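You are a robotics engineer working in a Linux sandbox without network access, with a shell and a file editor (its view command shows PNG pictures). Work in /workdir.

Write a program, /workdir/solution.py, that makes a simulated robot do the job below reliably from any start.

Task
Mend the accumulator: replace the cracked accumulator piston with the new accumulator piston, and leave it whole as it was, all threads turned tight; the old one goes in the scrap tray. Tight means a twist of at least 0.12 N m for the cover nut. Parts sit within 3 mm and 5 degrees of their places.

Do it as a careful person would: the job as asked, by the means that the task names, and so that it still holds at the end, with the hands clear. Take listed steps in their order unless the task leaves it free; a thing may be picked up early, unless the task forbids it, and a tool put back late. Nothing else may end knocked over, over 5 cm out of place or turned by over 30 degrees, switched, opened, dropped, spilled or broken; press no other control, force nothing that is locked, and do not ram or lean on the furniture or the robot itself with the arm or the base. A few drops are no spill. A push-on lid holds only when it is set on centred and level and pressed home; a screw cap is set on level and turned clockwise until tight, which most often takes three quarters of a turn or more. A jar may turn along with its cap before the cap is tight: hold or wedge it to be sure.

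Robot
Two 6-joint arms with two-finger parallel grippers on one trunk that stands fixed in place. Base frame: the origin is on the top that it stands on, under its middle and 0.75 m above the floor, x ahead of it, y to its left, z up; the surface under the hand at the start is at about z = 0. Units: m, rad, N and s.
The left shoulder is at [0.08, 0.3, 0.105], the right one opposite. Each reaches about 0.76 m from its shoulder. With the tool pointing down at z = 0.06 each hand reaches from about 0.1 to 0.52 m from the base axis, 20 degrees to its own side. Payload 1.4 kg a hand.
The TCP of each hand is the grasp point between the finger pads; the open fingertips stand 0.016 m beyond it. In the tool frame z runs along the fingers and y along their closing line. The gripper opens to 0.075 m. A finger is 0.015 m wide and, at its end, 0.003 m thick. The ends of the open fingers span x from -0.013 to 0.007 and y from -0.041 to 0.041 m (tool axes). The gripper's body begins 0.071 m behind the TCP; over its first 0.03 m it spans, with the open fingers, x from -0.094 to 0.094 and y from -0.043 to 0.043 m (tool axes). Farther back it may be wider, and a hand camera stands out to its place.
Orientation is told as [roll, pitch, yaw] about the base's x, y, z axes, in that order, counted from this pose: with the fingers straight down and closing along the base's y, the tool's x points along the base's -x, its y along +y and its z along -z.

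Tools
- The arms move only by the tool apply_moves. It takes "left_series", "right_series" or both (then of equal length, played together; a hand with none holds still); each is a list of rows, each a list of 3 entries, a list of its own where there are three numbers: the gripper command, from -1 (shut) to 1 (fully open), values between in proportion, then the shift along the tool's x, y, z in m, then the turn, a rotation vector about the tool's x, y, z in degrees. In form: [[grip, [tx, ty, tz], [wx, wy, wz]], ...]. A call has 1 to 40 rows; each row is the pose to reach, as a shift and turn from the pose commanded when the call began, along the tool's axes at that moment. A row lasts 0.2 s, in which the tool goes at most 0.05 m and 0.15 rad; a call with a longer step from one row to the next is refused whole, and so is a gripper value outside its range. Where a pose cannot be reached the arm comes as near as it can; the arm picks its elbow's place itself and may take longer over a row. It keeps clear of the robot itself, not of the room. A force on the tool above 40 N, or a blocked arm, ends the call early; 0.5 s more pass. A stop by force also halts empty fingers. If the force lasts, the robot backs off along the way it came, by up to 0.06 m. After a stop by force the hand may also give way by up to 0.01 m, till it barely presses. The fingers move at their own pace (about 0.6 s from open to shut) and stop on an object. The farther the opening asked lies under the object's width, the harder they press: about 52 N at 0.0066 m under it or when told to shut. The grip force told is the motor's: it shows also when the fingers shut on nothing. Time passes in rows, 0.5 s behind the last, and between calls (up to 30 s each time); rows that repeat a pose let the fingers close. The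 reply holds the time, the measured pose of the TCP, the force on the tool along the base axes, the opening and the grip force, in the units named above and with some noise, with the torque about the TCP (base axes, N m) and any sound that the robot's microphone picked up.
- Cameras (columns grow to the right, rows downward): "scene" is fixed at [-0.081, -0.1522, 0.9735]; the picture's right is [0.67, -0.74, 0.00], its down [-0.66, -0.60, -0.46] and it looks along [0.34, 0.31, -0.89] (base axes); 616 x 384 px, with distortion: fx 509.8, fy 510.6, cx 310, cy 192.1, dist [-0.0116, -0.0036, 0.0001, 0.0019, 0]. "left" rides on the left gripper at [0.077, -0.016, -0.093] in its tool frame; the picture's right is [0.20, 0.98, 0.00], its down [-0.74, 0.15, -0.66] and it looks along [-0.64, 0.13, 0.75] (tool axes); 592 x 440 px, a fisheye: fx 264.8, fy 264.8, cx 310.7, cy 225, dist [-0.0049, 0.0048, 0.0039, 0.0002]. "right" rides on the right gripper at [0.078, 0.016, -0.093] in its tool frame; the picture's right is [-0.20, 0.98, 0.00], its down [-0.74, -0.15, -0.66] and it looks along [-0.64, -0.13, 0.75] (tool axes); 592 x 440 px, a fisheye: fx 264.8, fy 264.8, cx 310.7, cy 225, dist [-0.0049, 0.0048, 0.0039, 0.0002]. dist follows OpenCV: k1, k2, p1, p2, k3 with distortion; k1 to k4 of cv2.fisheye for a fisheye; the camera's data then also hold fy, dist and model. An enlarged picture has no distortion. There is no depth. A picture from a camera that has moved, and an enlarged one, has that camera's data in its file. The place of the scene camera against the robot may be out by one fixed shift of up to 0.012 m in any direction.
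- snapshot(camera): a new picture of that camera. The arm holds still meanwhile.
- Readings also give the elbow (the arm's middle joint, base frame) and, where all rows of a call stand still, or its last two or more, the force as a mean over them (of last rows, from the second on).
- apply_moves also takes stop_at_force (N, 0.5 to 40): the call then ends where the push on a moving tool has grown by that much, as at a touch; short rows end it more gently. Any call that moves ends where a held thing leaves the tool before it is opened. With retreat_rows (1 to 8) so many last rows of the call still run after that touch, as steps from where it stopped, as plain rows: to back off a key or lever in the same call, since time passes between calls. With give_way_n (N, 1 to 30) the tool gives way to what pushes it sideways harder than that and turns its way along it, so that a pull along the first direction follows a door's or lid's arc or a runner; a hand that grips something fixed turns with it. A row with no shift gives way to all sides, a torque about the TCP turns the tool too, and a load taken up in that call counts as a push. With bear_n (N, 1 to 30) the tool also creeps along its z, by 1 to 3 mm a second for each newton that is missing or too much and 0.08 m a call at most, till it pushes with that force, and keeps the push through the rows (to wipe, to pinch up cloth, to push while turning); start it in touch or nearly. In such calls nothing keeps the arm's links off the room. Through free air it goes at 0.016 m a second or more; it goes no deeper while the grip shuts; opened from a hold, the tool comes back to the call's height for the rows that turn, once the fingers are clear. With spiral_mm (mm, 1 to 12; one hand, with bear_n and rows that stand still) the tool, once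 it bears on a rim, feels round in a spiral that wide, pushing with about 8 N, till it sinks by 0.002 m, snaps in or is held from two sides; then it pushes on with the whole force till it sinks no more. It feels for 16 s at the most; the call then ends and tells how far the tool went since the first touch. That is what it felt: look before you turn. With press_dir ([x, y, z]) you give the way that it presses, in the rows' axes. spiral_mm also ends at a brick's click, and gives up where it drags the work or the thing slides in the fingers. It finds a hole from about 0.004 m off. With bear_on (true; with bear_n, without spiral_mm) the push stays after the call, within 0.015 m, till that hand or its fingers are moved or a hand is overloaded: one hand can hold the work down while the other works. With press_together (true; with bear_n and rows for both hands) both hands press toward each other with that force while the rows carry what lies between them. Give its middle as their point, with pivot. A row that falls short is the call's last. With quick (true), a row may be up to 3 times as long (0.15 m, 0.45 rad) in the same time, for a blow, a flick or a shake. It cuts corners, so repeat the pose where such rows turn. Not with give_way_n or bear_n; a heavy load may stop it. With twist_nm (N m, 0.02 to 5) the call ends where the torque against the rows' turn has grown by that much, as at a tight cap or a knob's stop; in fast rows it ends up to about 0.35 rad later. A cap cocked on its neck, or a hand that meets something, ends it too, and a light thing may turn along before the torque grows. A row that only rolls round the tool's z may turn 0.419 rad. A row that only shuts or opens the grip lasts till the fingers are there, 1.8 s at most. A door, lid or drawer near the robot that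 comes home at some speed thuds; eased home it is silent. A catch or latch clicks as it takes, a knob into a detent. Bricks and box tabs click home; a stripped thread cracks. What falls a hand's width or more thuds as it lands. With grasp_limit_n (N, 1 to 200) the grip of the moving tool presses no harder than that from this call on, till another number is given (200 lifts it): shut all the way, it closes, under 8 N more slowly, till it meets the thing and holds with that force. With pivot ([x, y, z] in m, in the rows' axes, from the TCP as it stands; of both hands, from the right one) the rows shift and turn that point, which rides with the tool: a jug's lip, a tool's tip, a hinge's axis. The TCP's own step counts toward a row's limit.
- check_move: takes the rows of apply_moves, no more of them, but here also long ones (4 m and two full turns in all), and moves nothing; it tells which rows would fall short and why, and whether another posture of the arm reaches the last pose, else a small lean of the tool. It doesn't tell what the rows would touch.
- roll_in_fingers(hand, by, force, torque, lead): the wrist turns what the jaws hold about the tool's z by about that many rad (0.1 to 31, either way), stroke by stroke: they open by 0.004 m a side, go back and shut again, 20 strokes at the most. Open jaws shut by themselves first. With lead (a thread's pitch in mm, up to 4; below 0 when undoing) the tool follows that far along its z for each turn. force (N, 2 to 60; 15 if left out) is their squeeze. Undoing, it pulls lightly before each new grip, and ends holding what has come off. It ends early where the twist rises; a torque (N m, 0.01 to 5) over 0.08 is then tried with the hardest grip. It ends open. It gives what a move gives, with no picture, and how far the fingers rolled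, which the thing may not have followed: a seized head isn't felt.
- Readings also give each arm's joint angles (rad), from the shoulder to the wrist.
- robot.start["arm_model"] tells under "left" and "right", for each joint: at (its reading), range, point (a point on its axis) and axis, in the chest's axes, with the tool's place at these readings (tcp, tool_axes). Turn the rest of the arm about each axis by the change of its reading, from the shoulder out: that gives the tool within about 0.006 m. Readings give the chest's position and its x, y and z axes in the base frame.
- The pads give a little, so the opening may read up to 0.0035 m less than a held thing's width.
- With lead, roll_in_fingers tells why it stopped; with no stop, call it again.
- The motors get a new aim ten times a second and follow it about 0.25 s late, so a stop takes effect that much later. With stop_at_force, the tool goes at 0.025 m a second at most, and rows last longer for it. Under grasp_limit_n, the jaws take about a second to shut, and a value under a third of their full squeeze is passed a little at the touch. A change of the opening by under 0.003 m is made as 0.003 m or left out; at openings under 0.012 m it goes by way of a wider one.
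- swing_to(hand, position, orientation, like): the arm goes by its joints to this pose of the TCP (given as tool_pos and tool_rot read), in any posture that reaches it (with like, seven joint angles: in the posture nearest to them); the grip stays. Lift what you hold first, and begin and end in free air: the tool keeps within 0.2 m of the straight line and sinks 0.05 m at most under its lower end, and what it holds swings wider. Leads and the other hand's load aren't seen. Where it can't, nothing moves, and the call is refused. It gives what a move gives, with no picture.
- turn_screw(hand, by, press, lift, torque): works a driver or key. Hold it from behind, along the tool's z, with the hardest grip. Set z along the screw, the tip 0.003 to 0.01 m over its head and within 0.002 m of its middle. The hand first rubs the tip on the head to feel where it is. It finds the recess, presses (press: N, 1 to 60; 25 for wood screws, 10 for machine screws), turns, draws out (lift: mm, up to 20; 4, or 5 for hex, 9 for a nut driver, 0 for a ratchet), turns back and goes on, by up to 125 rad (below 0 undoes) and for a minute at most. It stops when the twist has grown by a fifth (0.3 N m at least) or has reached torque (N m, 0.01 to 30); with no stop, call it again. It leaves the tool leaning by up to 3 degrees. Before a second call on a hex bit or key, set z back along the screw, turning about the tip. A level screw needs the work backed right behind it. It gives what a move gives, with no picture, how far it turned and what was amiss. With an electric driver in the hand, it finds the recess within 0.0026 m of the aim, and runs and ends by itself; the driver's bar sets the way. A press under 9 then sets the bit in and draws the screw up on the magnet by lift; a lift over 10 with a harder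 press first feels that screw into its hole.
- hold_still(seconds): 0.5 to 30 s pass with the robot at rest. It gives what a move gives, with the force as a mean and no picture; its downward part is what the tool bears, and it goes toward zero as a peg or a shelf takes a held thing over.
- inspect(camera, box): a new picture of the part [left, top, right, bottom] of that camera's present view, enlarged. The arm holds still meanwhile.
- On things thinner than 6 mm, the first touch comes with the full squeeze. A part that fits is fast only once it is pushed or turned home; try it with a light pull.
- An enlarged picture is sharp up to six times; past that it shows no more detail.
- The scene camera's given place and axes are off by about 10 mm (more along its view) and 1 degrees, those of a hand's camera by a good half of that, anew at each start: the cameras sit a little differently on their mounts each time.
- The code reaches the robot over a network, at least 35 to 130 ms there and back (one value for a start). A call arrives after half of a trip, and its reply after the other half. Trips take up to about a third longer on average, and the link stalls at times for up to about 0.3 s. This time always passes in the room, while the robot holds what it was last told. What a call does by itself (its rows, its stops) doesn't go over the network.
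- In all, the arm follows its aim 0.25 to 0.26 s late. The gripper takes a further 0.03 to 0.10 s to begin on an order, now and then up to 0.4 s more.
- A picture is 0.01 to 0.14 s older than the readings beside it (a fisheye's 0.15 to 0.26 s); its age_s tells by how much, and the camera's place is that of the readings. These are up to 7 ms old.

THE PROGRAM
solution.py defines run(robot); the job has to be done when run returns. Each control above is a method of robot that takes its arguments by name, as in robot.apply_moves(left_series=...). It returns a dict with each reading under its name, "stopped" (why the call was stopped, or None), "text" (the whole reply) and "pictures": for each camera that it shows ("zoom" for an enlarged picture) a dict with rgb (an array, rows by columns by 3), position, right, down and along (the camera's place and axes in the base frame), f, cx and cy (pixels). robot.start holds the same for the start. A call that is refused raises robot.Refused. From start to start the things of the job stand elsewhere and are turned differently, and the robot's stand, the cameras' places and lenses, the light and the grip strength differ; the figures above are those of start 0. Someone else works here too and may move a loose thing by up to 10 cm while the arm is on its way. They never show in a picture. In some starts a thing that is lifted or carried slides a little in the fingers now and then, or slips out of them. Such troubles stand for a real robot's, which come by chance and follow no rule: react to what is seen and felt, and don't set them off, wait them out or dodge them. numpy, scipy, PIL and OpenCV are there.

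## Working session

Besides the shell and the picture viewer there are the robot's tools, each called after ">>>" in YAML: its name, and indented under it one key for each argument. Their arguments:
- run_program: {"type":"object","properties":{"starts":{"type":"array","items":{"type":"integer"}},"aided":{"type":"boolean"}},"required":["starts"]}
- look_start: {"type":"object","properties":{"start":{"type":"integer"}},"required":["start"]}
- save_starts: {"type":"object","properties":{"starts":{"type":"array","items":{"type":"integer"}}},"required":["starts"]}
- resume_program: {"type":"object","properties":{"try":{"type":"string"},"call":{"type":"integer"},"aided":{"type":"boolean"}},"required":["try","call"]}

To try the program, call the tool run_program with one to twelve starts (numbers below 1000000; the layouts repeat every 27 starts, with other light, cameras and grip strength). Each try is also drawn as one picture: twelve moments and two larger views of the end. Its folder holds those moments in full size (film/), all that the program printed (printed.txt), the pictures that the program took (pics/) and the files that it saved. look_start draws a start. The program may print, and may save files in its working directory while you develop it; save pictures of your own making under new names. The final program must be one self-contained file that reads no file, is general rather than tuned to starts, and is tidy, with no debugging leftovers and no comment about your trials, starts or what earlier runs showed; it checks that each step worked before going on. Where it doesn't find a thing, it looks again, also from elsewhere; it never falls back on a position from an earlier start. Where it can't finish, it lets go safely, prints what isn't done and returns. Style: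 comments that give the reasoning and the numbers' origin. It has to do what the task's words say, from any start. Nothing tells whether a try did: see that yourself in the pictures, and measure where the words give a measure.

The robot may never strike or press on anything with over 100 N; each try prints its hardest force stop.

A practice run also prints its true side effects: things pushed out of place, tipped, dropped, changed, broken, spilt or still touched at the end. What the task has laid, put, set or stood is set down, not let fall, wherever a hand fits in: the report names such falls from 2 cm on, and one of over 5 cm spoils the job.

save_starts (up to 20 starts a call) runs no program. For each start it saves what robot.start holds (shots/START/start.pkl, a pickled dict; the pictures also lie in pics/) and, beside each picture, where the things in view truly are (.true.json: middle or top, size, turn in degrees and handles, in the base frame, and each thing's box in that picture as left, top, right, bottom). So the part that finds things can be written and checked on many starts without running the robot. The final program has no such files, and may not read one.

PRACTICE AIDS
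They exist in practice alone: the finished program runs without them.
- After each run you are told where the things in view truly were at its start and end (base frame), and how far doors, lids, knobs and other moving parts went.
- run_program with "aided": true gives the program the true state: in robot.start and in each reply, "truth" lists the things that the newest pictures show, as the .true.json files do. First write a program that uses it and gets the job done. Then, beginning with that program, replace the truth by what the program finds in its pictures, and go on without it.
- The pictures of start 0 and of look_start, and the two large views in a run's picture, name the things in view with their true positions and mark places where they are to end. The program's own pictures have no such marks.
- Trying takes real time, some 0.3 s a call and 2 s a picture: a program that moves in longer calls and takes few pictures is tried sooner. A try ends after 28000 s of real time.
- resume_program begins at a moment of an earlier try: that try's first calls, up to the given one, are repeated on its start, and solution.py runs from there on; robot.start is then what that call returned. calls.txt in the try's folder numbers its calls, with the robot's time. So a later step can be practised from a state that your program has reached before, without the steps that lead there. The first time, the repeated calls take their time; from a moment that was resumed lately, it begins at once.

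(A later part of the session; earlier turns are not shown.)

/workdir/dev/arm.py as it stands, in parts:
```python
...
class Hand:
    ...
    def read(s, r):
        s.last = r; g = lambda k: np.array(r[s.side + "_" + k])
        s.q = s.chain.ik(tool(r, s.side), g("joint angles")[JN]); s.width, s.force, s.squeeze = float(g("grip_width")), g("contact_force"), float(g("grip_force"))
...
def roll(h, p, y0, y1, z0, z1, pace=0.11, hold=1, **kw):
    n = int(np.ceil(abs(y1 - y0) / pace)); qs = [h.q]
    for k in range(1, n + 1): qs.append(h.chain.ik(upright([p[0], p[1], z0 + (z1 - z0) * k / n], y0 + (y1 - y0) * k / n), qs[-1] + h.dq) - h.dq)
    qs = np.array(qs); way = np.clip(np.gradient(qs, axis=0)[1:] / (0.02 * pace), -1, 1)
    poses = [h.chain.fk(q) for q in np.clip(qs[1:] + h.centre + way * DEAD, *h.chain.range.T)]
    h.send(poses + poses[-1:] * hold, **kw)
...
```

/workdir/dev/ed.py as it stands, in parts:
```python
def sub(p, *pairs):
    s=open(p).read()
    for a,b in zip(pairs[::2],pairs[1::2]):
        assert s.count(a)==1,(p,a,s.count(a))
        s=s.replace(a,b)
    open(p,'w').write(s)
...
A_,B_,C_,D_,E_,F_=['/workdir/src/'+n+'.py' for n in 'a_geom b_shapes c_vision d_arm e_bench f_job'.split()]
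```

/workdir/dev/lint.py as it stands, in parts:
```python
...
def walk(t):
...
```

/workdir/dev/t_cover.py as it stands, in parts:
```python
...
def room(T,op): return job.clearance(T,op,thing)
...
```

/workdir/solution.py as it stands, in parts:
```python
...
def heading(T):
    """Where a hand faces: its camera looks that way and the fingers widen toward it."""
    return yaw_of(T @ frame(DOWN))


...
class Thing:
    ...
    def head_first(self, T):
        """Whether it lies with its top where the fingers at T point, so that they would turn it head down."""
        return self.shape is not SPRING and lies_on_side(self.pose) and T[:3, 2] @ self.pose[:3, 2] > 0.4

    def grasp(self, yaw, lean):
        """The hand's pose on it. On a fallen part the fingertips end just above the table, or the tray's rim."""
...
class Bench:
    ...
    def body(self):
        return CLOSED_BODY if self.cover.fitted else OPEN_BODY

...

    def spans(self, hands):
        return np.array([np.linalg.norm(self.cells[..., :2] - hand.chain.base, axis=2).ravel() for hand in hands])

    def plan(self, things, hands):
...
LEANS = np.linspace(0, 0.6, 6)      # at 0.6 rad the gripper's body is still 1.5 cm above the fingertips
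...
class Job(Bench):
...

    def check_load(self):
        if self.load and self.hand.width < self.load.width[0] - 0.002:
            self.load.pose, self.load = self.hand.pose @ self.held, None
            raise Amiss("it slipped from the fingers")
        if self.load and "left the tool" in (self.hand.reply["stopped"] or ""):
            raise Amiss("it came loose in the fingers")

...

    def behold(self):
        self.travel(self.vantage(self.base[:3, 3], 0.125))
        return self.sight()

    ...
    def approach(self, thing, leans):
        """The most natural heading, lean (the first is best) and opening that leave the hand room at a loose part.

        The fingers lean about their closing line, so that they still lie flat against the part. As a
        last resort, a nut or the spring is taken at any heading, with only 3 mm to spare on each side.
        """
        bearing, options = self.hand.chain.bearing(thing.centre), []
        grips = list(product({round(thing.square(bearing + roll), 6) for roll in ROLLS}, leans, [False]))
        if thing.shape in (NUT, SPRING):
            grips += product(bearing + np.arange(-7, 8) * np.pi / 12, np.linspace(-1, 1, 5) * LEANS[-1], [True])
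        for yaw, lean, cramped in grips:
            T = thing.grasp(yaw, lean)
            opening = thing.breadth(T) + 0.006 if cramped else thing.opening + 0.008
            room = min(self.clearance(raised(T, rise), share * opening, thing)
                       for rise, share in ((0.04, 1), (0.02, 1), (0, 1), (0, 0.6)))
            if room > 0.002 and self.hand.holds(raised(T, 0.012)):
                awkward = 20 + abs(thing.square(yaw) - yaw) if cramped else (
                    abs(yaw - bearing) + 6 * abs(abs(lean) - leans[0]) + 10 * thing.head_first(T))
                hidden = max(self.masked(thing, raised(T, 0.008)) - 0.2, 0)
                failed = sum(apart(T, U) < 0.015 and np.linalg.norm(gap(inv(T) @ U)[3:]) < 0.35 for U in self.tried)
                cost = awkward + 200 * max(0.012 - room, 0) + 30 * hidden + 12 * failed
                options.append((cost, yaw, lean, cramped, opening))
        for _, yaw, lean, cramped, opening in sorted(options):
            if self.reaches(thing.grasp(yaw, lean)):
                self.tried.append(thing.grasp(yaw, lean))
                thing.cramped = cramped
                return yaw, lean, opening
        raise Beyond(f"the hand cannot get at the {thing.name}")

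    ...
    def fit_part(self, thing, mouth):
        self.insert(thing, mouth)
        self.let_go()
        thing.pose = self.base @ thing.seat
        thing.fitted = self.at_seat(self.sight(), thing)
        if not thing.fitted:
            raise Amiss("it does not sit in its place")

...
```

```bash
cd /workdir && sed -n 1530,1800p solution.py
```

```text
        proper = -LEANS[-1] if thing.head_first(thing.grasp(heading(grip), LEANS[-1])) else LEANS[-1]
        leans = (lean, proper) if abs(lean) < 0.3 or thing.cramped or thing.head_first(grip) else (-lean,)
        margins = np.where(self.usable([hand]), self.margins(thing, {}), -1)
        roomiest = np.argsort(-margins)[:(margins > 0.002).sum():5]
        for place, roll in product(self.cells.reshape(-1, 3)[roomiest] + (0, 0, 0.0075), ROLLS[::-1]):
            goal, *later = (stance(place, hand.chain.bearing(place) + roll, a) @ flat(0, 0, -PAD) for a in leans)
            goal = raised(goal, max(-put(goal @ self.held, thing.shape.points)[:, 2].min(), 0))
            roomy = all(self.clearance(T, thing.opening) > 0.007 and hand.holds(T) for T in (goal, *later))
            if roomy and self.reaches(goal):
                self.tried = []
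                self.travel(raised(goal, 0.03))
                return self.lower(goal)
        raise Stuck(f"there is no room to stand the {thing.name} up")

    def lay(self, thing, *helpers):
        """Lays a part on its planned place, if that is still free, or on one that the helpers reach too."""
        if not thing.upright:
            return self.turn_up(thing)
        for _ in range(4):
            if helpers or thing not in self.places:
                self.scout([thing], *helpers)
            place = self.places.pop(thing)
            view = self.look_at(place[:3, 3], 0.13)
            if view:
                self.chart(view)
            margin = self.margins(thing, {})[np.linalg.norm(self.cells - place[:3, 3], axis=2).argmin()]
            if margin > -0.003:         # the chart is good to about one cell, and its edges are blurred outward
                if not self.set_down(place):
                    self.find(thing)
                return
        raise Stuck(f"there is no room for the {thing.name}")

    def scrap(self, thing):
        """Stands a part in the middle of the tray."""
        for _ in range(4):
            self.find(self.tray)
            self.travel(raised(self.hold_over(raised(self.tray.pose, TRAY_FLOOR)), 0.06))
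            if self.spot(self.tray, 0.015):
                break
        else:
            raise Stuck("the scrap tray does not stay put")
        seen = self.set_down(flat(*self.tray.pose[:2, 3], TRAY_FLOOR)) and self.spot(self.tray, 0.015)
        if not seen or apart(thing.pose, self.tray.pose) > 0.025:
            raise Amiss("it is not seen in the tray")

    def insert(self, thing, mouth, yaws=None):
        """Brings the load over its seat by sight, and lowers it past the mouth (a height) till it sits.

        Depth along the line of sight is the least sure, so after a miss it tries to both sides of that first.
        """
        hand, seat = self.hand, self.base @ thing.seat
        # A nut reads 1.6 mm under FREE, give or take 0.9 mm, and 4.7 mm higher if it hangs on the stud's chamfer.
        rest, slack = (FREE, 0.0005) if thing in self.nuts else (seat[2, 3], thing.slack)

        def thirds():
            """The headings at which the cover's holes meet the studs, first the one that puts it back as it was."""
            return [heading(seat @ flat(0, 0, 0, k * THIRD) @ inv(self.held)) for k in range(3)]

        def goal(z, shift=(0, 0)):
            facing = min(thirds(), key=lambda a: abs(wrap(a - yaw))) if thing is self.cover else yaw
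            return self.carrying(flat(*seat[:2, 3], z, yaw) @ flat(*shift), facing)

        yaw = heading(self.hold_over(flat(*seat[:2, 3], mouth + 0.005), thirds() if thing is self.cover else yaws))
        self.travel(goal(TRAVEL))
        self.sight()
        for shift in np.array([(0, 0), (0, 0), (1, 0), (-1, 0), (0, 1), (0, -1), (2, 0), (-2, 0)]) * 0.0012:
            for _ in range(3):
                self.reach(goal(mouth + 0.004, shift), 0.0005)
                self.sight()
                off = (hand.pose - goal(mouth + 0.004, shift))[:3, 3]
                if np.linalg.norm(off[:2]) < 0.0006:
                    break
            self.press(goal(mouth, shift))
            foot = (hand.pose @ self.held)[2, 3]
            if foot < mouth - 0.0025:
                self.press(goal(rest), 0.003)
                self.sight()
                foot = (hand.pose @ self.held)[2, 3]
                if foot < rest + slack:
                    return
            hand.move(raised(hand.pose, mouth + 0.008 - foot), pace=0.006, swing=0.1)
        raise Amiss("it does not go into its place")

    def fit_part(self, thing, mouth):
        self.insert(thing, mouth)
        self.let_go()
        thing.pose = self.base @ thing.seat
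        thing.fitted = self.at_seat(self.sight(), thing)
        if not thing.fitted:
            raise Amiss("it does not sit in its place")

    # ---- the nuts

    def window(self, nut, flats):
        """The two ends (yaws) of the longest stroke that the arm has at a stud, best with the pads on flats."""
        p = put(self.base, nut.seat[:3, 3]) + (0, 0, nut.grip)
        bearing = self.hand.chain.bearing(p)
        # The wrist rolls 2.06 rad either way. Strokes are whole sixths of a turn, which keeps the flats in line.
        strokes = [(low, span) for span in (np.pi, THIRD, np.pi / 3) for low in np.arange(-1.9, 1.9 - span, 0.1)]
        for low, span in sorted(strokes, key=lambda s: 4 * abs(wrap(bearing + s[0] - flats, np.pi / 3))
                                + 0.5 * abs(s[0] + s[1] / 2) - 3 * s[1]):
            if self.reaches(stance(p, bearing + low), stance(p, bearing + low + span)):
                return bearing + low, bearing + low + span
        raise Stuck("the hand has no room to turn a nut")

    def come_down_on(self, nut, yaw):
        """From just over a nut: sees how high it stands, and shuts on it. Gives the place of that grip."""
        hand, stud = self.hand, put(self.base, nut.seat[:3, 3])
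        for _ in range(3):
            if self.at_seat(self.sight(), nut):
                p = np.r_[stud[:2], nut.pose[2, 3] + nut.grip]
                self.reach(stance(p + (0, 0, 0.013), yaw), 0.002)
                for p in (p, p + (0, 0, 0.002)):
                    self.load = None
                    hand.grip(nut.opening)
                    hand.move(stance(p, yaw), pace=0.008)
                    # The pads may snap off the flange, which reads over 17 mm: that grip is taken anew, higher.
                    if hand.pose[2, 3] > p[2] + 0.003 or not self.shut(nut) or hand.width < 0.0168:
                        break
                if self.load:
                    return p
            self.go(stance(stud + (0, 0, nut.grip + 0.025), yaw), pace=0.01, exact=True)
        raise Amiss("it was not met on its stud")

    def roll_back(self, nut, p, start, end):
        """Opens, and goes back for the next stroke high enough for the fingers to pass the cover's boss."""
        self.load = None
        self.hand.grip(nut.opening)
        if self.hand.adrift:
            self.travel(stance(p + (0, 0, 0.013), start))
        else:
            self.go(stance(p + (0, 0, 0.013), end), stance(p + (0, 0, 0.013), start), swing=0.33, exact=True)

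    def unscrew(self, nut):
        """Undoes a nut stroke by stroke, and ends holding it above its stud."""
        hand = self.hand
        hand.grip(nut.opening)
        low, high = self.window(nut, yaw_of(nut.pose))
        self.travel(stance(nut.pose[:3, 3] + (0, 0, nut.grip + 0.025), low))
        rise = PITCH * (high - low) / (2 * np.pi)
        for _ in range(int(1.5 * (FREE - DECK) / rise)):
            p = self.come_down_on(nut, low)
            hand.move(stance(p + (0, 0, rise), high), swing=0.3)
            if nut.pose[2, 3] + rise > FREE - 0.002:
                # A pull of 8 mm is some 15 N: a nut still on the thread lets the readings rise by 1 mm.
                start = hand.pose
                hand.move(raised(start, 0.008))
                if hand.pose[2, 3] > start[2, 3] + 0.003:
                    return self.lift()
                hand.move(start)
            self.roll_back(nut, p, low, high)
        raise Stuck("a nut does not come off")

    def tight(self):
        """After a stop on torque: whether the nut stands a steady twist well over the 0.12 N m asked."""
        hand = self.hand
        for _ in range(4):
            # The wrist's own friction makes up as much as 0.12 N m of the reading.
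            twist = hand.reply[hand.side + "_moment"][2]
            if twist > 0.32:
                hand.twist(-twist / WRIST)
                return True
            hand.twist(np.clip((0.4 - twist) / WRIST, 0.02, 0.09))
        return False

    def screw_on(self, nut):
        """Sets the nut in the fingers on its stud and turns it down tight."""
        hand = self.hand
        low, high = self.window(nut, hand.chain.bearing(put(self.base, nut.seat[:3, 3])) + np.pi / 2)
        self.insert(nut, STUD_TOP, [high])
        nut.fitted, nut.pose = True, hand.pose @ self.held
        drop = PITCH * (high - low) / (2 * np.pi)
        p = np.r_[put(self.base, nut.seat[:3, 3])[:2], hand.pose[2, 3] - 0.001]
        for _ in range(int(1.6 * (FREE - DECK) / drop)):
            # A fast stroke would run 0.35 rad past the stop, so the last ones are slow.
            close = nut.pose[2, 3] - drop < DECK + 0.0013
            ended = not hand.move(stance(p - (0, 0, drop), low), swing=0.13 if close else 0.3, twist_nm=TWIST)
            # A nut that has jammed stands a twist too, so it must also be seen on the cover (good to 2 mm).
            tight = ended and nut.pose[2, 3] - drop < DECK + 0.002 and self.tight()
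            self.roll_back(nut, p, high, low)
            if tight and self.at_seat(self.sight(), nut) and nut.pose[2, 3] < DECK + 0.002:
                return
            p = self.come_down_on(nut, high)
        self.roll_back(nut, p, high, high)
        raise Amiss("it does not turn tight")

    # ---- the whole

    def fetch(self, thing):
        """Takes a part from wherever it is; the cracked piston with as much lean as the arm needs at the tray."""
        least = 0
        if thing is self.old and self.tray.pose is not None:
            p = self.tray.centre + (0, 0, thing.grip + 0.012)
            least = next((a for a in LEANS if self.hand.holds(stance(p, self.hand.chain.bearing(p), a))), 0)
        if not thing.fitted:
            self.pick_up(thing, least)
        elif thing in self.nuts:
            self.unscrew(thing)
        else:
            self.take_out(thing, least)

    def recover(self, thing):
        """After a part has got away: notes whether it has stayed in its seat, or fallen back into it."""
        self.hand.grip(thing.opening)
        thing.fitted = thing.cramped = False
        if self.hand is self.main and thing.pose is not None and apart(thing.pose, self.base @ thing.seat) < 0.03:
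            thing.fitted = self.at_seat(self.behold(), thing)

    def shift(self, thing, put_away):
        """Takes a part and puts it away. It begins anew if the part gets lost, and with the other arm if it must."""
        hand = self.main
        for _ in range(7):
            try:
                if self.load:
                    self.lay(thing, *[hand] * (hand is not self.hand))
                self.use(hand)
                self.fetch(thing)
                # Fitting takes the main arm and an upright grip, for a nut an exact one. Else it is gripped anew.
                lean = np.arccos(min(1, -self.held[2, 2]))
                upright = lean < (0.08 if thing in self.nuts else 0.3) and not thing.cramped
                if thing is self.old or (hand is self.main and upright):
                    return put_away(thing)
                hand = self.main
            except Beyond as what:
                print(f"For the {self.hand.side} arm, {what}.")
                hand = next(other for other in self.hands if other is not self.hand)
            except Amiss as what:
                print(f"Beginning anew with the {thing.name}: {what}.")
                if not self.load:
                    self.recover(thing)
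        raise Stuck(f"the {thing.name} did not get there in seven goes")

    def steps(self):
        """The job's steps, each with its name."""
        def step_for(name, thing, put_away):
            return name, lambda: self.shift(thing, put_away)

        return [("finding the accumulator", self.survey),
                *(step_for(f"undoing cover nut {k}", nut, self.lay) for k, nut in enumerate(self.nuts, 1)),
                step_for("taking off the cover", self.cover, self.lay),
                step_for("taking out the spring", self.spring, self.lay),
                step_for("scrapping the cracked piston", self.old, self.scrap),
                step_for("fitting the new piston", self.new, lambda part: self.fit_part(part, SEAT)),
                step_for("fitting the spring", self.spring, lambda part: self.fit_part(part, PISTON_Z + 0.044)),
                step_for("fitting the cover", self.cover, lambda part: self.fit_part(part, STUD_TOP)),
                *(step_for(f"tightening cover nut {k}", nut, self.screw_on) for k, nut in enumerate(self.nuts, 1))]

    def wind_up(self):
        """Sets down what is still in the fingers, at the worst on whatever is below, and draws the arm back."""
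        for put_away in (self.lay, lambda _: self.lower(self.hand.pose, TRAVEL + 0.03)):
            if self.load and not self.load.fitted:
                with suppress(Exception):
                    put_away(self.load)
        with suppress(Exception):
            if self.load:
                self.let_go()
            self.park(self.hand)


def run(robot):
    job = Job(robot)
    steps = job.steps()
    for k, (name, action) in enumerate(steps):
        try:
            action()
        except Exception as trouble:        # whatever it is, the hand still has to let go safely
            print(f"Stopped while {name}: {trouble}. Not done:", "; ".join(name for name, _ in steps[k:]))
            break
    else:
        print("The accumulator is mended and the cracked piston is in the scrap tray.")
    job.wind_up()
```

```bash
cd /workdir && cat mkfinal.sh && cat dev/ed.py && cp -r src src_061b && python3 - <<'EOF'
exec(open('/workdir/dev/ed.py').read())
sub(E_, '''    def spans(self, hands):
''', '''    def spans(self, hands):
        """For each of these hands, each cell's distance from the arm's foot."""
''')
sub(F_, '''                cost = awkward + 200 * max(0.012 - room, 0) + 30 * hidden + 12 * failed
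''', '''                # Costs count in rad of roll. Room under 12 mm costs 0.2 a mm; a part that the camera half loses
                # costs 9, a grip that has already failed 12, and a cramped one 20, which ranks them in that order.
                cost = awkward + 200 * max(0.012 - room, 0) + 30 * hidden + 12 * failed
''')
sub(F_, '''        proper = -LEANS[-1] if thing.head_first(thing.grasp(heading(grip), LEANS[-1])) else LEANS[-1]
''', '''        # The proper lean is the one from which it is turned head up. leans holds the lean for letting go
        # and, if it is only carried, that proper one too, for which the new place must leave room.
        proper = -LEANS[-1] if thing.head_first(thing.grasp(heading(grip), LEANS[-1])) else LEANS[-1]
''')
sub(F_, '''    def check_load(self):
''', '''    def check_load(self):
        """The fingers squeeze on, so they close at once if the load slips out."""
''')
sub(F_, '''    def behold(self):
''', '''    def behold(self):
        """Goes over the accumulator and sights it."""
''')
sub(F_, '''    def fit_part(self, thing, mouth):
''', '''    def fit_part(self, thing, mouth):
        """Puts the load into its seat, and looks whether it has stayed there with the fingers gone."""
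''')
EOF
./mkfinal.sh && python3 - <<'EOF'
import ast
def strip(path):
    t = ast.parse(open(path).read())
    for n in ast.walk(t):
        if isinstance(n,(ast.FunctionDef,ast.ClassDef,ast.Module)) and n.body and isinstance(n.body[0],ast.Expr) and isinstance(getattr(n.body[0],'value',None),ast.Constant) and isinstance(n.body[0].value.value,str):
            n.body = n.body[1:] or [ast.Pass()]
    return ast.dump(t)
print("same code:", strip('/workdir/solution.py')==strip('/workdir/dev/final_2.py'))
EOF
diff solution.py dev/final_2.py; awk 'length>120' solution.py | wc -l; cp solution.py dev/final_3.py; md5sum solution.py
```

```text
#!/bin/bash
# final build: the sources without the development lines
cd /workdir; cat src/[a-z]_*.py | grep -v '#D$' > solution.py
python3 -c "import ast;ast.parse(open('solution.py').read())"; python3 -m pyflakes solution.py 2>/dev/null | head
awk 'length > 120 {print FILENAME": "FNR": "length}' solution.py; wc -l solution.py
def sub(p, *pairs):
    s=open(p).read()
    for a,b in zip(pairs[::2],pairs[1::2]):
        assert s.count(a)==1,(p,a,s.count(a))
        s=s.replace(a,b)
    open(p,'w').write(s)
def cut(p,a,b,new):
    s=open(p).read(); i=s.index(a); j=s.index(b,i); open(p,'w').write(s[:i]+new+s[j:])
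A_,B_,C_,D_,E_,F_=['/workdir/src/'+n+'.py' for n in 'a_geom b_shapes c_vision d_arm e_bench f_job'.split()]
1808 solution.py
same code: True
1160d1159
<         """For each of these hands, each cell's distance from the arm's foot."""
1209d1207
<         """The fingers squeeze on, so they close at once if the load slips out."""
1322d1319
<         """Goes over the accumulator and sights it."""
1388,1389d1384
<                 # Costs count in rad of roll. Room under 12 mm costs 0.2 a mm; a part that the camera half loses
<                 # costs 9, a grip that has already failed 12, and a cramped one 20, which ranks them in that order.
1535,1536d1529
<         # The proper lean is the one from which it is turned head up. leans holds the lean for letting go
<         # and, if it is only carried, that proper one too, for which the new place must leave room.
1621d1613
<         """Puts the load into its seat, and looks whether it has stayed there with the fingers gone."""
0
c43721aaa6ef2585a6c07f84146fd3da  solution.py
```

>>> run_program:
  starts: [224,225,226,227,228,229,230,231,232,233,234,235]
  aided: false

```text
start 224: the program ran to its end; ended at 1663 s after 1002 calls; force stops 0; side effects: none; picture: runs/062_start224/film.png
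truly, at the start (base frame, m): new accumulator piston middle [0.087, 0.147, 0.022], turned -133.0 degrees; accumulator cover middle [0.198, 0.03, 0.067], turned -90.0 degrees; cover nut middle [0.238, 0.03, 0.065], turned -90.0 degrees; cover nut middle [0.158, 0.076, 0.065], turned -90.0 degrees; cover nut middle [0.159, -0.016, 0.065], turned -90.0 degrees; scrap tray top [0.103, -0.141, 0.004], turned 11.0 degrees; leaflet middle [0.43, 0.149, 0.133], turned -99.0 degrees; pump cover middle [0.26, -0.4, 0.012], turned -90.0 degrees; inner rotor middle [0.315, 0.55, 0.028], turned -92.0 degrees; leaflet middle [0.514, -0.57, 0.133], turned -90.0 degrees; outer rotor middle [0.15, -0.425, 0.006], turned -90.0 degrees; pump dowel middle [0.305, -0.605, 0.017], turned -90.0 degrees; scrap tray middle [0.103, -0.141, 0.014], turned 11.0 degrees; pump body middle [0.185, -0.57, 0.018], turned -90.0 degrees; pump dowel middle [0.305, -0.645, 0.017], turned -90.0 degrees; pump screw middle [0.305, -0.685, 0.014], turned -90.0 degrees
truly, at the end (base frame, m): accumulator cover middle [0.198, 0.03, 0.067], turned -90.0 degrees; cover nut middle [0.238, 0.03, 0.064], turned 44.0 degrees; cover nut middle [0.159, 0.076, 0.064], turned 96.0 degrees; cover nut middle [0.159, -0.016, 0.064], turned 88.0 degrees; cracked accumulator piston middle [0.102, -0.147, 0.026], turned -109.0 degrees; scrap tray top [0.103, -0.141, 0.004], turned 11.0 degrees; pump cover middle [0.26, -0.4, 0.012], turned -90.0 degrees; outer rotor middle [0.15, -0.425, 0.006], turned -90.0 degrees; inner rotor middle [0.315, 0.55, 0.028], turned -92.0 degrees; pump body middle [0.185, -0.57, 0.018], turned -90.0 degrees; pump dowel middle [0.305, -0.605, 0.017], turned -90.0 degrees; leaflet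 middle [0.43, 0.149, 0.133], turned -99.0 degrees; scrap tray middle [0.103, -0.141, 0.014], turned 11.0 degrees; leaflet middle [0.514, -0.57, 0.133], turned -90.0 degrees; cross screwdriver middle [0.19, -0.795, 0.015], turned -110.0 degrees
The accumulator is mended and the cracked piston is in the scrap tray.

start 225: the program ran to its end; ended at 1809 s after 1066 calls; force stops 0; side effects: none; picture: runs/062_start225/film.png
truly, at the start (base frame, m): new accumulator piston middle [0.149, -0.16, 0.022], turned -38.0 degrees; accumulator cover middle [0.197, -0.013, 0.067], turned -135.0 degrees; cover nut middle [0.225, -0.041, 0.065], turned -135.0 degrees; cover nut middle [0.201, 0.048, 0.065], turned -135.0 degrees; cover nut middle [0.136, -0.017, 0.065], turned -135.0 degrees; scrap tray top [0.322, -0.06, 0.004], turned 164.0 degrees; leaflet middle [0.426, -0.238, 0.133], turned -135.0 degrees; inner rotor middle [0.647, 0.272, 0.028], turned -137.0 degrees; scrap tray middle [0.322, -0.06, 0.014], turned 164.0 degrees
truly, at the end (base frame, m): accumulator cover middle [0.196, -0.012, 0.067], turned -135.0 degrees; cover nut middle [0.225, -0.041, 0.064], turned 37.0 degrees; cover nut middle [0.201, 0.048, 0.064], turned 41.0 degrees; cover nut middle [0.136, -0.017, 0.064], turned 26.0 degrees; cracked accumulator piston middle [0.322, -0.06, 0.026], turned -122.0 degrees; scrap tray top [0.322, -0.06, 0.004], turned 164.0 degrees; leaflet middle [0.426, -0.238, 0.133], turned -135.0 degrees; leaflet middle [-0.004, -0.66, 0.133], turned -135.0 degrees; pump cover middle [-0.064, -0.361, 0.012], turned -135.0 degrees
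Beginning anew with the cover nut: it does not go into its place.
The accumulator is mended and the cracked piston is in the scrap tray.

start 226: the program ran to its end; ended at 1772 s after 1050 calls; force stops 0; side effects: none; picture: runs/062_start226/film.png
truly, at the start (base frame, m): new accumulator piston middle [0.195, 0.111, 0.022], turned 32.0 degrees; accumulator cover middle [0.298, -0.02, 0.067], turned -90.0 degrees; cover nut middle [0.338, -0.02, 0.065], turned -90.0 degrees; cover nut middle [0.258, 0.026, 0.065], turned -90.0 degrees; cover nut middle [0.259, -0.066, 0.065], turned -90.0 degrees; scrap tray top [0.412, 0.027, 0.004], turned 164.0 degrees; pump cover middle [0.36, -0.45, 0.012], turned -90.0 degrees; inner rotor middle [0.415, 0.5, 0.028], turned -92.0 degrees; outer rotor middle [0.25, -0.475, 0.006], turned -90.0 degrees; scrap tray middle [0.412, 0.027, 0.014], turned 164.0 degrees; leaflet middle [0.616, -0.044, 0.133], turned -89.0 degrees; pump body middle [0.285, -0.62, 0.018], turned -90.0 degrees; pump dowel middle [0.405, -0.655, 0.017], turned -90.0 degrees; leaflet middle [0.614, -0.62, 0.133], turned -90.0 degrees; pump dowel middle [0.405, -0.695, 0.017], turned -90.0 degrees
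truly, at the end (base frame, m): accumulator cover middle [0.298, -0.021, 0.067], turned -90.0 degrees; cover nut middle [0.338, -0.02, 0.064], turned 81.0 degrees; cover nut middle [0.259, 0.026, 0.064], turned -86.0 degrees; cover nut middle [0.259, -0.066, 0.064], turned 86.0 degrees; cracked accumulator piston middle [0.41, 0.027, 0.026], turned -97.0 degrees; scrap tray top [0.412, 0.027, 0.004], turned 164.0 degrees; outer rotor middle [0.25, -0.475, 0.006], turned -90.0 degrees; pump cover middle [0.36, -0.45, 0.012], turned -90.0 degrees; inner rotor middle [0.415, 0.5, 0.028], turned -92.0 degrees; pump body middle [0.285, -0.62, 0.018], turned -90.0 degrees; pump dowel middle [0.405, -0.655, 0.017], turned -90.0 degrees
The accumulator is mended and the cracked piston is in the scrap tray.

start 227: the program ran to its end; ended at 1630 s after 1026 calls; force stops 0; side effects: none; picture: runs/062_start227/film.png
truly, at the start (base frame, m): new accumulator piston middle [0.108, 0.1, 0.022], turned -155.0 degrees; accumulator cover middle [0.248, 0.08, 0.067], turned -90.0 degrees; cover nut middle [0.288, 0.08, 0.065], turned -90.0 degrees; cover nut middle [0.208, 0.126, 0.065], turned -90.0 degrees; cover nut middle [0.209, 0.034, 0.065], turned -90.0 degrees; scrap tray top [0.179, -0.069, 0.004], turned 64.0 degrees; pump cover middle [0.31, -0.35, 0.012], turned -90.0 degrees; outer rotor middle [0.2, -0.375, 0.006], turned -90.0 degrees; leaflet middle [0.488, 0.11, 0.133], turned -80.0 degrees; leaflet middle [0.564, -0.52, 0.133], turned -90.0 degrees; pump dowel middle [0.355, -0.555, 0.017], turned -90.0 degrees; pump body middle [0.235, -0.52, 0.018], turned -90.0 degrees; pump dowel middle [0.355, -0.595, 0.017], turned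 -90.0 degrees; inner rotor middle [0.365, 0.6, 0.028], turned -92.0 degrees; scrap tray middle [0.179, -0.069, 0.014], turned 64.0 degrees; pump screw middle [0.355, -0.635, 0.014], turned -90.0 degrees
truly, at the end (base frame, m): accumulator cover middle [0.249, 0.08, 0.067], turned -90.0 degrees; cover nut middle [0.288, 0.08, 0.064], turned 55.0 degrees; cover nut middle [0.208, 0.126, 0.064], turned 48.0 degrees; cover nut middle [0.208, 0.034, 0.064], turned -81.0 degrees; cracked accumulator piston middle [0.18, -0.07, 0.026], turned -111.0 degrees; scrap tray top [0.179, -0.069, 0.004], turned 64.0 degrees; outer rotor middle [0.2, -0.375, 0.006], turned -90.0 degrees; pump cover middle [0.31, -0.35, 0.012], turned -90.0 degrees; pump body middle [0.235, -0.52, 0.018], turned -90.0 degrees; pump dowel middle [0.355, -0.555, 0.017], turned -90.0 degrees; inner rotor middle [0.365, 0.6, 0.028], turned -92.0 degrees; pump dowel middle [0.355, -0.595, 0.017], turned -90.0 degrees; leaflet middle [0.564, -0.52, 0.133], turned -90.0 degrees; scrap tray middle [0.179, -0.069, 0.014], turned 64.0 degrees; cross screwdriver middle [0.24, -0.745, 0.015], turned -110.0 degrees; leaflet middle [0.496, 0.111, 0.133], turned -80.0 degrees
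The accumulator is mended and the cracked piston is in the scrap tray.

start 228: the program ran to its end; ended at 1782 s after 1049 calls; force stops 0; side effects: none; picture: runs/062_start228/film.png
truly, at the start (base frame, m): new accumulator piston middle [0.262, -0.144, 0.022], turned -20.0 degrees; accumulator cover middle [0.298, 0.03, 0.067], turned -90.0 degrees; cover nut middle [0.338, 0.03, 0.065], turned -90.0 degrees; cover nut middle [0.258, 0.076, 0.065], turned -90.0 degrees; cover nut middle [0.259, -0.016, 0.065], turned -90.0 degrees; scrap tray top [0.414, 0.074, 0.004], turned 72.0 degrees; pump cover middle [0.36, -0.4, 0.012], turned -90.0 degrees; outer rotor middle [0.25, -0.425, 0.006], turned -90.0 degrees; scrap tray middle [0.414, 0.074, 0.014], turned 72.0 degrees; inner rotor middle [0.415, 0.55, 0.028], turned -92.0 degrees; pump body middle [0.285, -0.57, 0.018], turned -90.0 degrees; pump dowel middle [0.405, -0.605, 0.017], turned -90.0 degrees; leaflet middle [0.614, -0.57, 0.133], turned -90.0 degrees; leaflet middle [0.608, -0.012, 0.133], turned -91.0 degrees; pump dowel middle [0.405, -0.645, 0.017], turned -90.0 degrees; pump screw middle [0.405, -0.685, 0.014], turned -90.0 degrees
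truly, at the end (base frame, m): accumulator cover middle [0.298, 0.03, 0.067], turned -90.0 degrees; cover nut middle [0.338, 0.03, 0.064], turned -127.0 degrees; cover nut middle [0.259, 0.076, 0.064], turned 55.0 degrees; cover nut middle [0.259, -0.016, 0.064], turned 43.0 degrees; cracked accumulator piston middle [0.414, 0.076, 0.026], turned -74.0 degrees; scrap tray top [0.414, 0.074, 0.004], turned 71.0 degrees; outer rotor middle [0.25, -0.425, 0.006], turned -90.0 degrees; pump cover middle [0.36, -0.4, 0.012], turned -90.0 degrees; pump body middle [0.285, -0.57, 0.018], turned -90.0 degrees; inner rotor middle [0.415, 0.55, 0.028], turned -92.0 degrees; pump dowel middle [0.405, -0.605, 0.017], turned -90.0 degrees; pump dowel middle [0.405, -0.645, 0.017], turned -90.0 degrees; scrap tray middle [0.414, 0.074, 0.014], turned 71.0 degrees; leaflet middle [0.614, -0.57, 0.133], turned -90.0 degrees; cross screwdriver middle [0.29, -0.795, 0.015], turned -110.0 degrees
The accumulator is mended and the cracked piston is in the scrap tray.

start 229: the program ran to its end; ended at 1619 s after 941 calls; force stops 0; side effects: none; picture: runs/062_start229/film.png
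truly, at the start (base frame, m): new accumulator piston middle [0.281, 0.302, 0.022], turned -60.0 degrees; accumulator cover middle [0.298, 0.18, 0.067], turned -90.0 degrees; cover nut middle [0.338, 0.18, 0.065], turned -90.0 degrees; cover nut middle [0.258, 0.226, 0.065], turned -90.0 degrees; cover nut middle [0.259, 0.134, 0.065], turned -90.0 degrees; scrap tray top [0.37, 0.0, 0.004], turned -90.0 degrees; pump cover middle [0.36, -0.25, 0.012], turned -90.0 degrees; leaflet middle [0.567, 0.271, 0.133], turned -86.0 degrees; outer rotor middle [0.25, -0.275, 0.006], turned -90.0 degrees; pump dowel middle [0.405, -0.455, 0.017], turned -90.0 degrees; pump body middle [0.285, -0.42, 0.018], turned -90.0 degrees; pump dowel middle [0.405, -0.495, 0.017], turned -90.0 degrees; leaflet middle [0.614, -0.42, 0.133], turned -90.0 degrees; pump screw middle [0.405, -0.535, 0.014], turned -90.0 degrees; pump screw middle [0.405, -0.575, 0.014], turned -90.0 degrees; scrap tray middle [0.37, 0.0, 0.014], turned -90.0 degrees
truly, at the end (base frame, m): new accumulator piston middle [0.285, 0.18, 0.05], turned -90.0 degrees; accumulator cover middle [0.298, 0.18, 0.067], turned -90.0 degrees; cover nut middle [0.338, 0.18, 0.064], turned 76.0 degrees; cover nut middle [0.259, 0.226, 0.064], turned 78.0 degrees; cover nut middle [0.259, 0.134, 0.064], turned 51.0 degrees; cracked accumulator piston middle [0.369, 0.0, 0.026], turned -106.0 degrees; scrap tray top [0.37, 0.0, 0.004], turned -90.0 degrees; pump body middle [0.285, -0.42, 0.018], turned -90.0 degrees; outer rotor middle [0.25, -0.275, 0.006], turned -90.0 degrees; pump dowel middle [0.405, -0.455, 0.017], turned -90.0 degrees; pump cover middle [0.36, -0.25, 0.012], turned -90.0 degrees; pump dowel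 middle [0.405, -0.495, 0.017], turned -90.0 degrees; cross screwdriver middle [0.29, -0.645, 0.015], turned -110.0 degrees; leaflet middle [0.567, 0.271, 0.133], turned -86.0 degrees; leaflet middle [0.614, -0.42, 0.133], turned -90.0 degrees; inner rotor middle [0.415, 0.7, 0.028], turned -92.0 degrees
The accumulator is mended and the cracked piston is in the scrap tray.

start 230: the program ran to its end; ended at 1770 s after 1081 calls; force stops 0; side effects: none; picture: runs/062_start230/film.png
truly, at the start (base frame, m): new accumulator piston middle [0.125, -0.01, 0.022], turned 149.0 degrees; accumulator cover middle [0.298, 0.03, 0.067], turned -90.0 degrees; cover nut middle [0.338, 0.03, 0.065], turned -90.0 degrees; cover nut middle [0.258, 0.076, 0.065], turned -90.0 degrees; cover nut middle [0.259, -0.016, 0.065], turned -90.0 degrees; scrap tray top [0.332, -0.112, 0.004], turned 47.0 degrees; pump cover middle [0.36, -0.4, 0.012], turned -90.0 degrees; scrap tray middle [0.332, -0.112, 0.014], turned 47.0 degrees; outer rotor middle [0.25, -0.425, 0.006], turned -90.0 degrees; inner rotor middle [0.415, 0.55, 0.028], turned -92.0 degrees; pump body middle [0.285, -0.57, 0.018], turned -90.0 degrees; leaflet middle [0.565, 0.019, 0.133], turned -97.0 degrees; pump dowel middle [0.405, -0.605, 0.017], turned -90.0 degrees; leaflet middle [0.614, -0.57, 0.133], turned -90.0 degrees; pump dowel middle [0.405, -0.645, 0.017], turned -90.0 degrees; pump screw middle [0.405, -0.685, 0.014], turned -90.0 degrees
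truly, at the end (base frame, m): accumulator cover middle [0.298, 0.029, 0.067], turned -90.0 degrees; cover nut middle [0.338, 0.03, 0.064], turned 54.0 degrees; cover nut middle [0.258, 0.076, 0.064], turned 47.0 degrees; cover nut middle [0.258, -0.016, 0.064], turned -70.0 degrees; cracked accumulator piston middle [0.335, -0.115, 0.026], turned -95.0 degrees; scrap tray top [0.332, -0.112, 0.004], turned 47.0 degrees; outer rotor middle [0.25, -0.425, 0.006], turned -90.0 degrees; pump cover middle [0.36, -0.4, 0.012], turned -90.0 degrees; pump body middle [0.285, -0.57, 0.018], turned -90.0 degrees; inner rotor middle [0.415, 0.55, 0.028], turned -92.0 degrees; pump dowel middle [0.405, -0.605, 0.017], turned -90.0 degrees; scrap tray middle [0.332, -0.112, 0.014], turned 47.0 degrees; pump dowel middle [0.405, -0.645, 0.017], turned -90.0 degrees; leaflet middle [0.614, -0.57, 0.133], turned -90.0 degrees; cross screwdriver middle [0.29, -0.795, 0.015], turned -110.0 degrees
The accumulator is mended and the cracked piston is in the scrap tray.

start 231: the program ran to its end; ended at 1670 s after 1010 calls; force stops 0; side effects: none; picture: runs/062_start231/film.png
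truly, at the start (base frame, m): new accumulator piston middle [0.302, 0.182, 0.022], turned -45.0 degrees; accumulator cover middle [0.248, 0.08, 0.067], turned -90.0 degrees; cover nut middle [0.288, 0.08, 0.065], turned -90.0 degrees; cover nut middle [0.208, 0.126, 0.065], turned -90.0 degrees; cover nut middle [0.209, 0.034, 0.065], turned -90.0 degrees; scrap tray top [0.325, -0.026, 0.004], turned -175.0 degrees; pump cover middle [0.31, -0.35, 0.012], turned -90.0 degrees; outer rotor middle [0.2, -0.375, 0.006], turned -90.0 degrees; leaflet middle [0.564, -0.52, 0.133], turned -90.0 degrees; pump dowel middle [0.355, -0.555, 0.017], turned -90.0 degrees; pump body middle [0.235, -0.52, 0.018], turned -90.0 degrees; scrap tray middle [0.325, -0.026, 0.014], turned -175.0 degrees; leaflet middle [0.542, -0.015, 0.133], turned -90.0 degrees; pump dowel middle [0.355, -0.595, 0.017], turned -90.0 degrees; inner rotor middle [0.365, 0.6, 0.028], turned -92.0 degrees; pump screw middle [0.355, -0.635, 0.014], turned -90.0 degrees
truly, at the end (base frame, m): new accumulator piston middle [0.235, 0.08, 0.05], turned -71.0 degrees; accumulator cover middle [0.248, 0.08, 0.067], turned -90.0 degrees; cover nut middle [0.288, 0.08, 0.064], turned 55.0 degrees; cover nut middle [0.208, 0.126, 0.064], turned 51.0 degrees; cover nut middle [0.209, 0.034, 0.064], turned -79.0 degrees; cracked accumulator piston middle [0.327, -0.027, 0.026], turned -89.0 degrees; scrap tray top [0.325, -0.026, 0.004], turned -175.0 degrees; outer rotor middle [0.2, -0.375, 0.006], turned -90.0 degrees; pump cover middle [0.31, -0.35, 0.012], turned -90.0 degrees; pump body middle [0.235, -0.52, 0.018], turned -90.0 degrees; pump dowel middle [0.355, -0.555, 0.017], turned -90.0 degrees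; pump dowel middle [0.355, -0.595, 0.017], turned -90.0 degrees; inner rotor middle [0.365, 0.6, 0.028], turned -92.0 degrees; leaflet middle [0.564, -0.52, 0.133], turned -90.0 degrees; cross screwdriver middle [0.24, -0.745, 0.015], turned -110.0 degrees; scrap tray middle [0.325, -0.026, 0.014], turned -175.0 degrees
The accumulator is mended and the cracked piston is in the scrap tray.

start 232: the program ran to its end; ended at 1595 s after 941 calls; force stops 0; side effects: none; picture: runs/062_start232/film.png
truly, at the start (base frame, m): new accumulator piston middle [0.194, 0.072, 0.022], turned -153.0 degrees; accumulator cover middle [0.248, 0.18, 0.067], turned -90.0 degrees; cover nut middle [0.288, 0.18, 0.065], turned -90.0 degrees; cover nut middle [0.208, 0.226, 0.065], turned -90.0 degrees; cover nut middle [0.209, 0.134, 0.065], turned -90.0 degrees; scrap tray top [0.366, 0.223, 0.004], turned -70.0 degrees; scrap tray middle [0.366, 0.223, 0.014], turned -70.0 degrees; pump cover middle [0.31, -0.25, 0.012], turned -90.0 degrees; leaflet middle [0.562, 0.242, 0.133], turned -91.0 degrees; pump dowel middle [0.355, -0.455, 0.017], turned -90.0 degrees; leaflet middle [0.564, -0.42, 0.133], turned -90.0 degrees; outer rotor middle [0.2, -0.275, 0.006], turned -90.0 degrees; pump dowel middle [0.355, -0.495, 0.017], turned -90.0 degrees; pump body middle [0.235, -0.42, 0.018], turned -90.0 degrees; pump screw middle [0.355, -0.535, 0.014], turned -90.0 degrees; pump screw middle [0.355, -0.575, 0.014], turned -90.0 degrees
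truly, at the end (base frame, m): accumulator cover middle [0.248, 0.181, 0.067], turned -90.0 degrees; cover nut middle [0.288, 0.18, 0.064], turned 71.0 degrees; cover nut middle [0.209, 0.226, 0.064], turned 75.0 degrees; cover nut middle [0.209, 0.134, 0.064], turned 52.0 degrees; cracked accumulator piston middle [0.366, 0.222, 0.026], turned -70.0 degrees; scrap tray top [0.366, 0.223, 0.004], turned -70.0 degrees; pump body middle [0.235, -0.42, 0.018], turned -90.0 degrees; outer rotor middle [0.2, -0.275, 0.006], turned -90.0 degrees; pump dowel middle [0.355, -0.455, 0.017], turned -90.0 degrees; pump dowel middle [0.355, -0.495, 0.017], turned -90.0 degrees; pump cover middle [0.31, -0.25, 0.012], turned -90.0 degrees; pump screw middle [0.355, -0.535, 0.014], turned -90.0 degrees; scrap tray middle [0.366, 0.223, 0.014], turned -70.0 degrees; cross screwdriver middle [0.24, -0.645, 0.015], turned -110.0 degrees; leaflet middle [0.564, -0.42, 0.133], turned -90.0 degrees; leaflet middle [0.562, 0.242, 0.133], turned -91.0 degrees
The accumulator is mended and the cracked piston is in the scrap tray.

start 233: the program ran to its end; ended at 1641 s after 972 calls; force stops 0; side effects: none; picture: runs/062_start233/film.png
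truly, at the start (base frame, m): new accumulator piston middle [0.14, 0.104, 0.022], turned -107.0 degrees; accumulator cover middle [0.298, 0.18, 0.067], turned -90.0 degrees; cover nut middle [0.338, 0.18, 0.065], turned -90.0 degrees; cover nut middle [0.258, 0.226, 0.065], turned -90.0 degrees; cover nut middle [0.259, 0.134, 0.065], turned -90.0 degrees; scrap tray top [0.37, 0.0, 0.004], turned -90.0 degrees; pump cover middle [0.36, -0.25, 0.012], turned -90.0 degrees; outer rotor middle [0.25, -0.275, 0.006], turned -90.0 degrees; pump dowel middle [0.405, -0.455, 0.017], turned -90.0 degrees; pump body middle [0.285, -0.42, 0.018], turned -90.0 degrees; pump dowel middle [0.405, -0.495, 0.017], turned -90.0 degrees; leaflet middle [0.614, -0.42, 0.133], turned -90.0 degrees; pump screw middle [0.405, -0.535, 0.014], turned -90.0 degrees; leaflet middle [0.601, 0.116, 0.133], turned -88.0 degrees; pump screw middle [0.405, -0.575, 0.014], turned -90.0 degrees; scrap tray middle [0.37, 0.0, 0.014], turned -90.0 degrees
truly, at the end (base frame, m): accumulator cover middle [0.297, 0.18, 0.067], turned -90.0 degrees; cover nut middle [0.338, 0.18, 0.064], turned 78.0 degrees; cover nut middle [0.259, 0.226, 0.064], turned 80.0 degrees; cover nut middle [0.259, 0.134, 0.064], turned 61.0 degrees; cracked accumulator piston middle [0.373, -0.003, 0.026], turned -99.0 degrees; scrap tray top [0.37, 0.0, 0.004], turned -90.0 degrees; pump body middle [0.285, -0.42, 0.018], turned -90.0 degrees; outer rotor middle [0.25, -0.275, 0.006], turned -90.0 degrees; pump dowel middle [0.405, -0.455, 0.017], turned -90.0 degrees; pump dowel middle [0.405, -0.495, 0.017], turned -90.0 degrees; pump cover middle [0.36, -0.25, 0.012], turned -90.0 degrees; cross screwdriver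 middle [0.29, -0.645, 0.015], turned -110.0 degrees; leaflet middle [0.614, -0.42, 0.133], turned -90.0 degrees; inner rotor middle [0.415, 0.7, 0.028], turned -92.0 degrees
Beginning anew with the cracked piston: it slipped from the fingers.
Beginning anew with the cover: it slipped from the fingers.
The accumulator is mended and the cracked piston is in the scrap tray.

start 234: the program ran to its end; ended at 1986 s after 1353 calls; force stops 0; side effects: none; picture: runs/062_start234/film.png
truly, at the start (base frame, m): new accumulator piston middle [0.188, 0.009, 0.022], turned -141.0 degrees; accumulator cover middle [0.198, 0.18, 0.067], turned -90.0 degrees; cover nut middle [0.238, 0.18, 0.065], turned -90.0 degrees; cover nut middle [0.158, 0.226, 0.065], turned -90.0 degrees; cover nut middle [0.159, 0.134, 0.065], turned -90.0 degrees; scrap tray top [0.301, 0.101, 0.004], turned -93.0 degrees; leaflet middle [0.514, -0.42, 0.133], turned -90.0 degrees; pump cover middle [0.26, -0.25, 0.012], turned -90.0 degrees; pump dowel middle [0.305, -0.455, 0.017], turned -90.0 degrees; scrap tray middle [0.301, 0.101, 0.014], turned -93.0 degrees; leaflet middle [0.518, 0.083, 0.133], turned -91.0 degrees; pump dowel middle [0.305, -0.495, 0.017], turned -90.0 degrees; pump body middle [0.185, -0.42, 0.018], turned -90.0 degrees; outer rotor middle [0.15, -0.275, 0.006], turned -90.0 degrees; pump screw middle [0.305, -0.535, 0.014], turned -90.0 degrees; pump screw middle [0.305, -0.575, 0.014], turned -90.0 degrees
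truly, at the end (base frame, m): accumulator cover middle [0.198, 0.181, 0.067], turned -90.0 degrees; cover nut middle [0.238, 0.18, 0.064], turned 68.0 degrees; cover nut middle [0.158, 0.226, 0.064], turned 68.0 degrees; cover nut middle [0.159, 0.134, 0.064], turned 43.0 degrees; cracked accumulator piston middle [0.302, 0.101, 0.026], turned -87.0 degrees; scrap tray top [0.301, 0.101, 0.004], turned -93.0 degrees; pump body middle [0.185, -0.42, 0.018], turned -90.0 degrees; pump dowel middle [0.305, -0.455, 0.017], turned -90.0 degrees; pump dowel middle [0.305, -0.495, 0.017], turned -90.0 degrees; outer rotor middle [0.15, -0.275, 0.006], turned -90.0 degrees; pump screw middle [0.305, -0.535, 0.014], turned -90.0 degrees; pump cover middle [0.26, -0.25, 0.012], turned -90.0 degrees; pump screw middle [0.305, -0.575, 0.014], turned -90.0 degrees; leaflet middle [0.514, -0.42, 0.133], turned -90.0 degrees; cross screwdriver middle [0.19, -0.645, 0.015], turned -110.0 degrees; inner rotor middle [0.315, 0.7, 0.028], turned -92.0 degrees
The accumulator is mended and the cracked piston is in the scrap tray.

start 235: the program ran to its end; ended at 1733 s after 996 calls; force stops 0; side effects: none; picture: runs/062_start235/film.png
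truly, at the start (base frame, m): new accumulator piston middle [0.114, -0.047, 0.022], turned -13.0 degrees; accumulator cover middle [0.248, -0.02, 0.067], turned -90.0 degrees; cover nut middle [0.288, -0.02, 0.065], turned -90.0 degrees; cover nut middle [0.208, 0.026, 0.065], turned -90.0 degrees; cover nut middle [0.209, -0.066, 0.065], turned -90.0 degrees; scrap tray top [0.32, -0.2, 0.004], turned -90.0 degrees; scrap tray middle [0.32, -0.2, 0.014], turned -90.0 degrees; pump cover middle [0.31, -0.45, 0.012], turned -90.0 degrees; inner rotor middle [0.365, 0.5, 0.028], turned -92.0 degrees; leaflet middle [0.524, 0.037, 0.133], turned -85.0 degrees; outer rotor middle [0.2, -0.475, 0.006], turned -90.0 degrees; leaflet middle [0.564, -0.62, 0.133], turned -90.0 degrees; pump dowel middle [0.355, -0.655, 0.017], turned -90.0 degrees; pump body middle [0.235, -0.62, 0.018], turned -90.0 degrees; pump dowel middle [0.355, -0.695, 0.017], turned -90.0 degrees
truly, at the end (base frame, m): accumulator cover middle [0.248, -0.02, 0.067], turned -90.0 degrees; cover nut middle [0.288, -0.02, 0.064], turned 91.0 degrees; cover nut middle [0.209, 0.026, 0.064], turned 46.0 degrees; cover nut middle [0.209, -0.066, 0.064], turned -80.0 degrees; cracked accumulator piston middle [0.321, -0.201, 0.026], turned -126.0 degrees; scrap tray top [0.32, -0.2, 0.004], turned -90.0 degrees; outer rotor middle [0.2, -0.475, 0.006], turned -90.0 degrees; pump cover middle [0.31, -0.45, 0.012], turned -90.0 degrees; inner rotor middle [0.365, 0.5, 0.028], turned -92.0 degrees; pump body middle [0.235, -0.62, 0.018], turned -90.0 degrees; scrap tray middle [0.32, -0.2, 0.014], turned -90.0 degrees; pump dowel middle [0.355, -0.655, 0.017], turned -90.0 degrees; pump dowel middle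 [0.355, -0.695, 0.017], turned -90.0 degrees; leaflet middle [0.564, -0.62, 0.133], turned -90.0 degrees
The accumulator is mended and the cracked piston is in the scrap tray.
```

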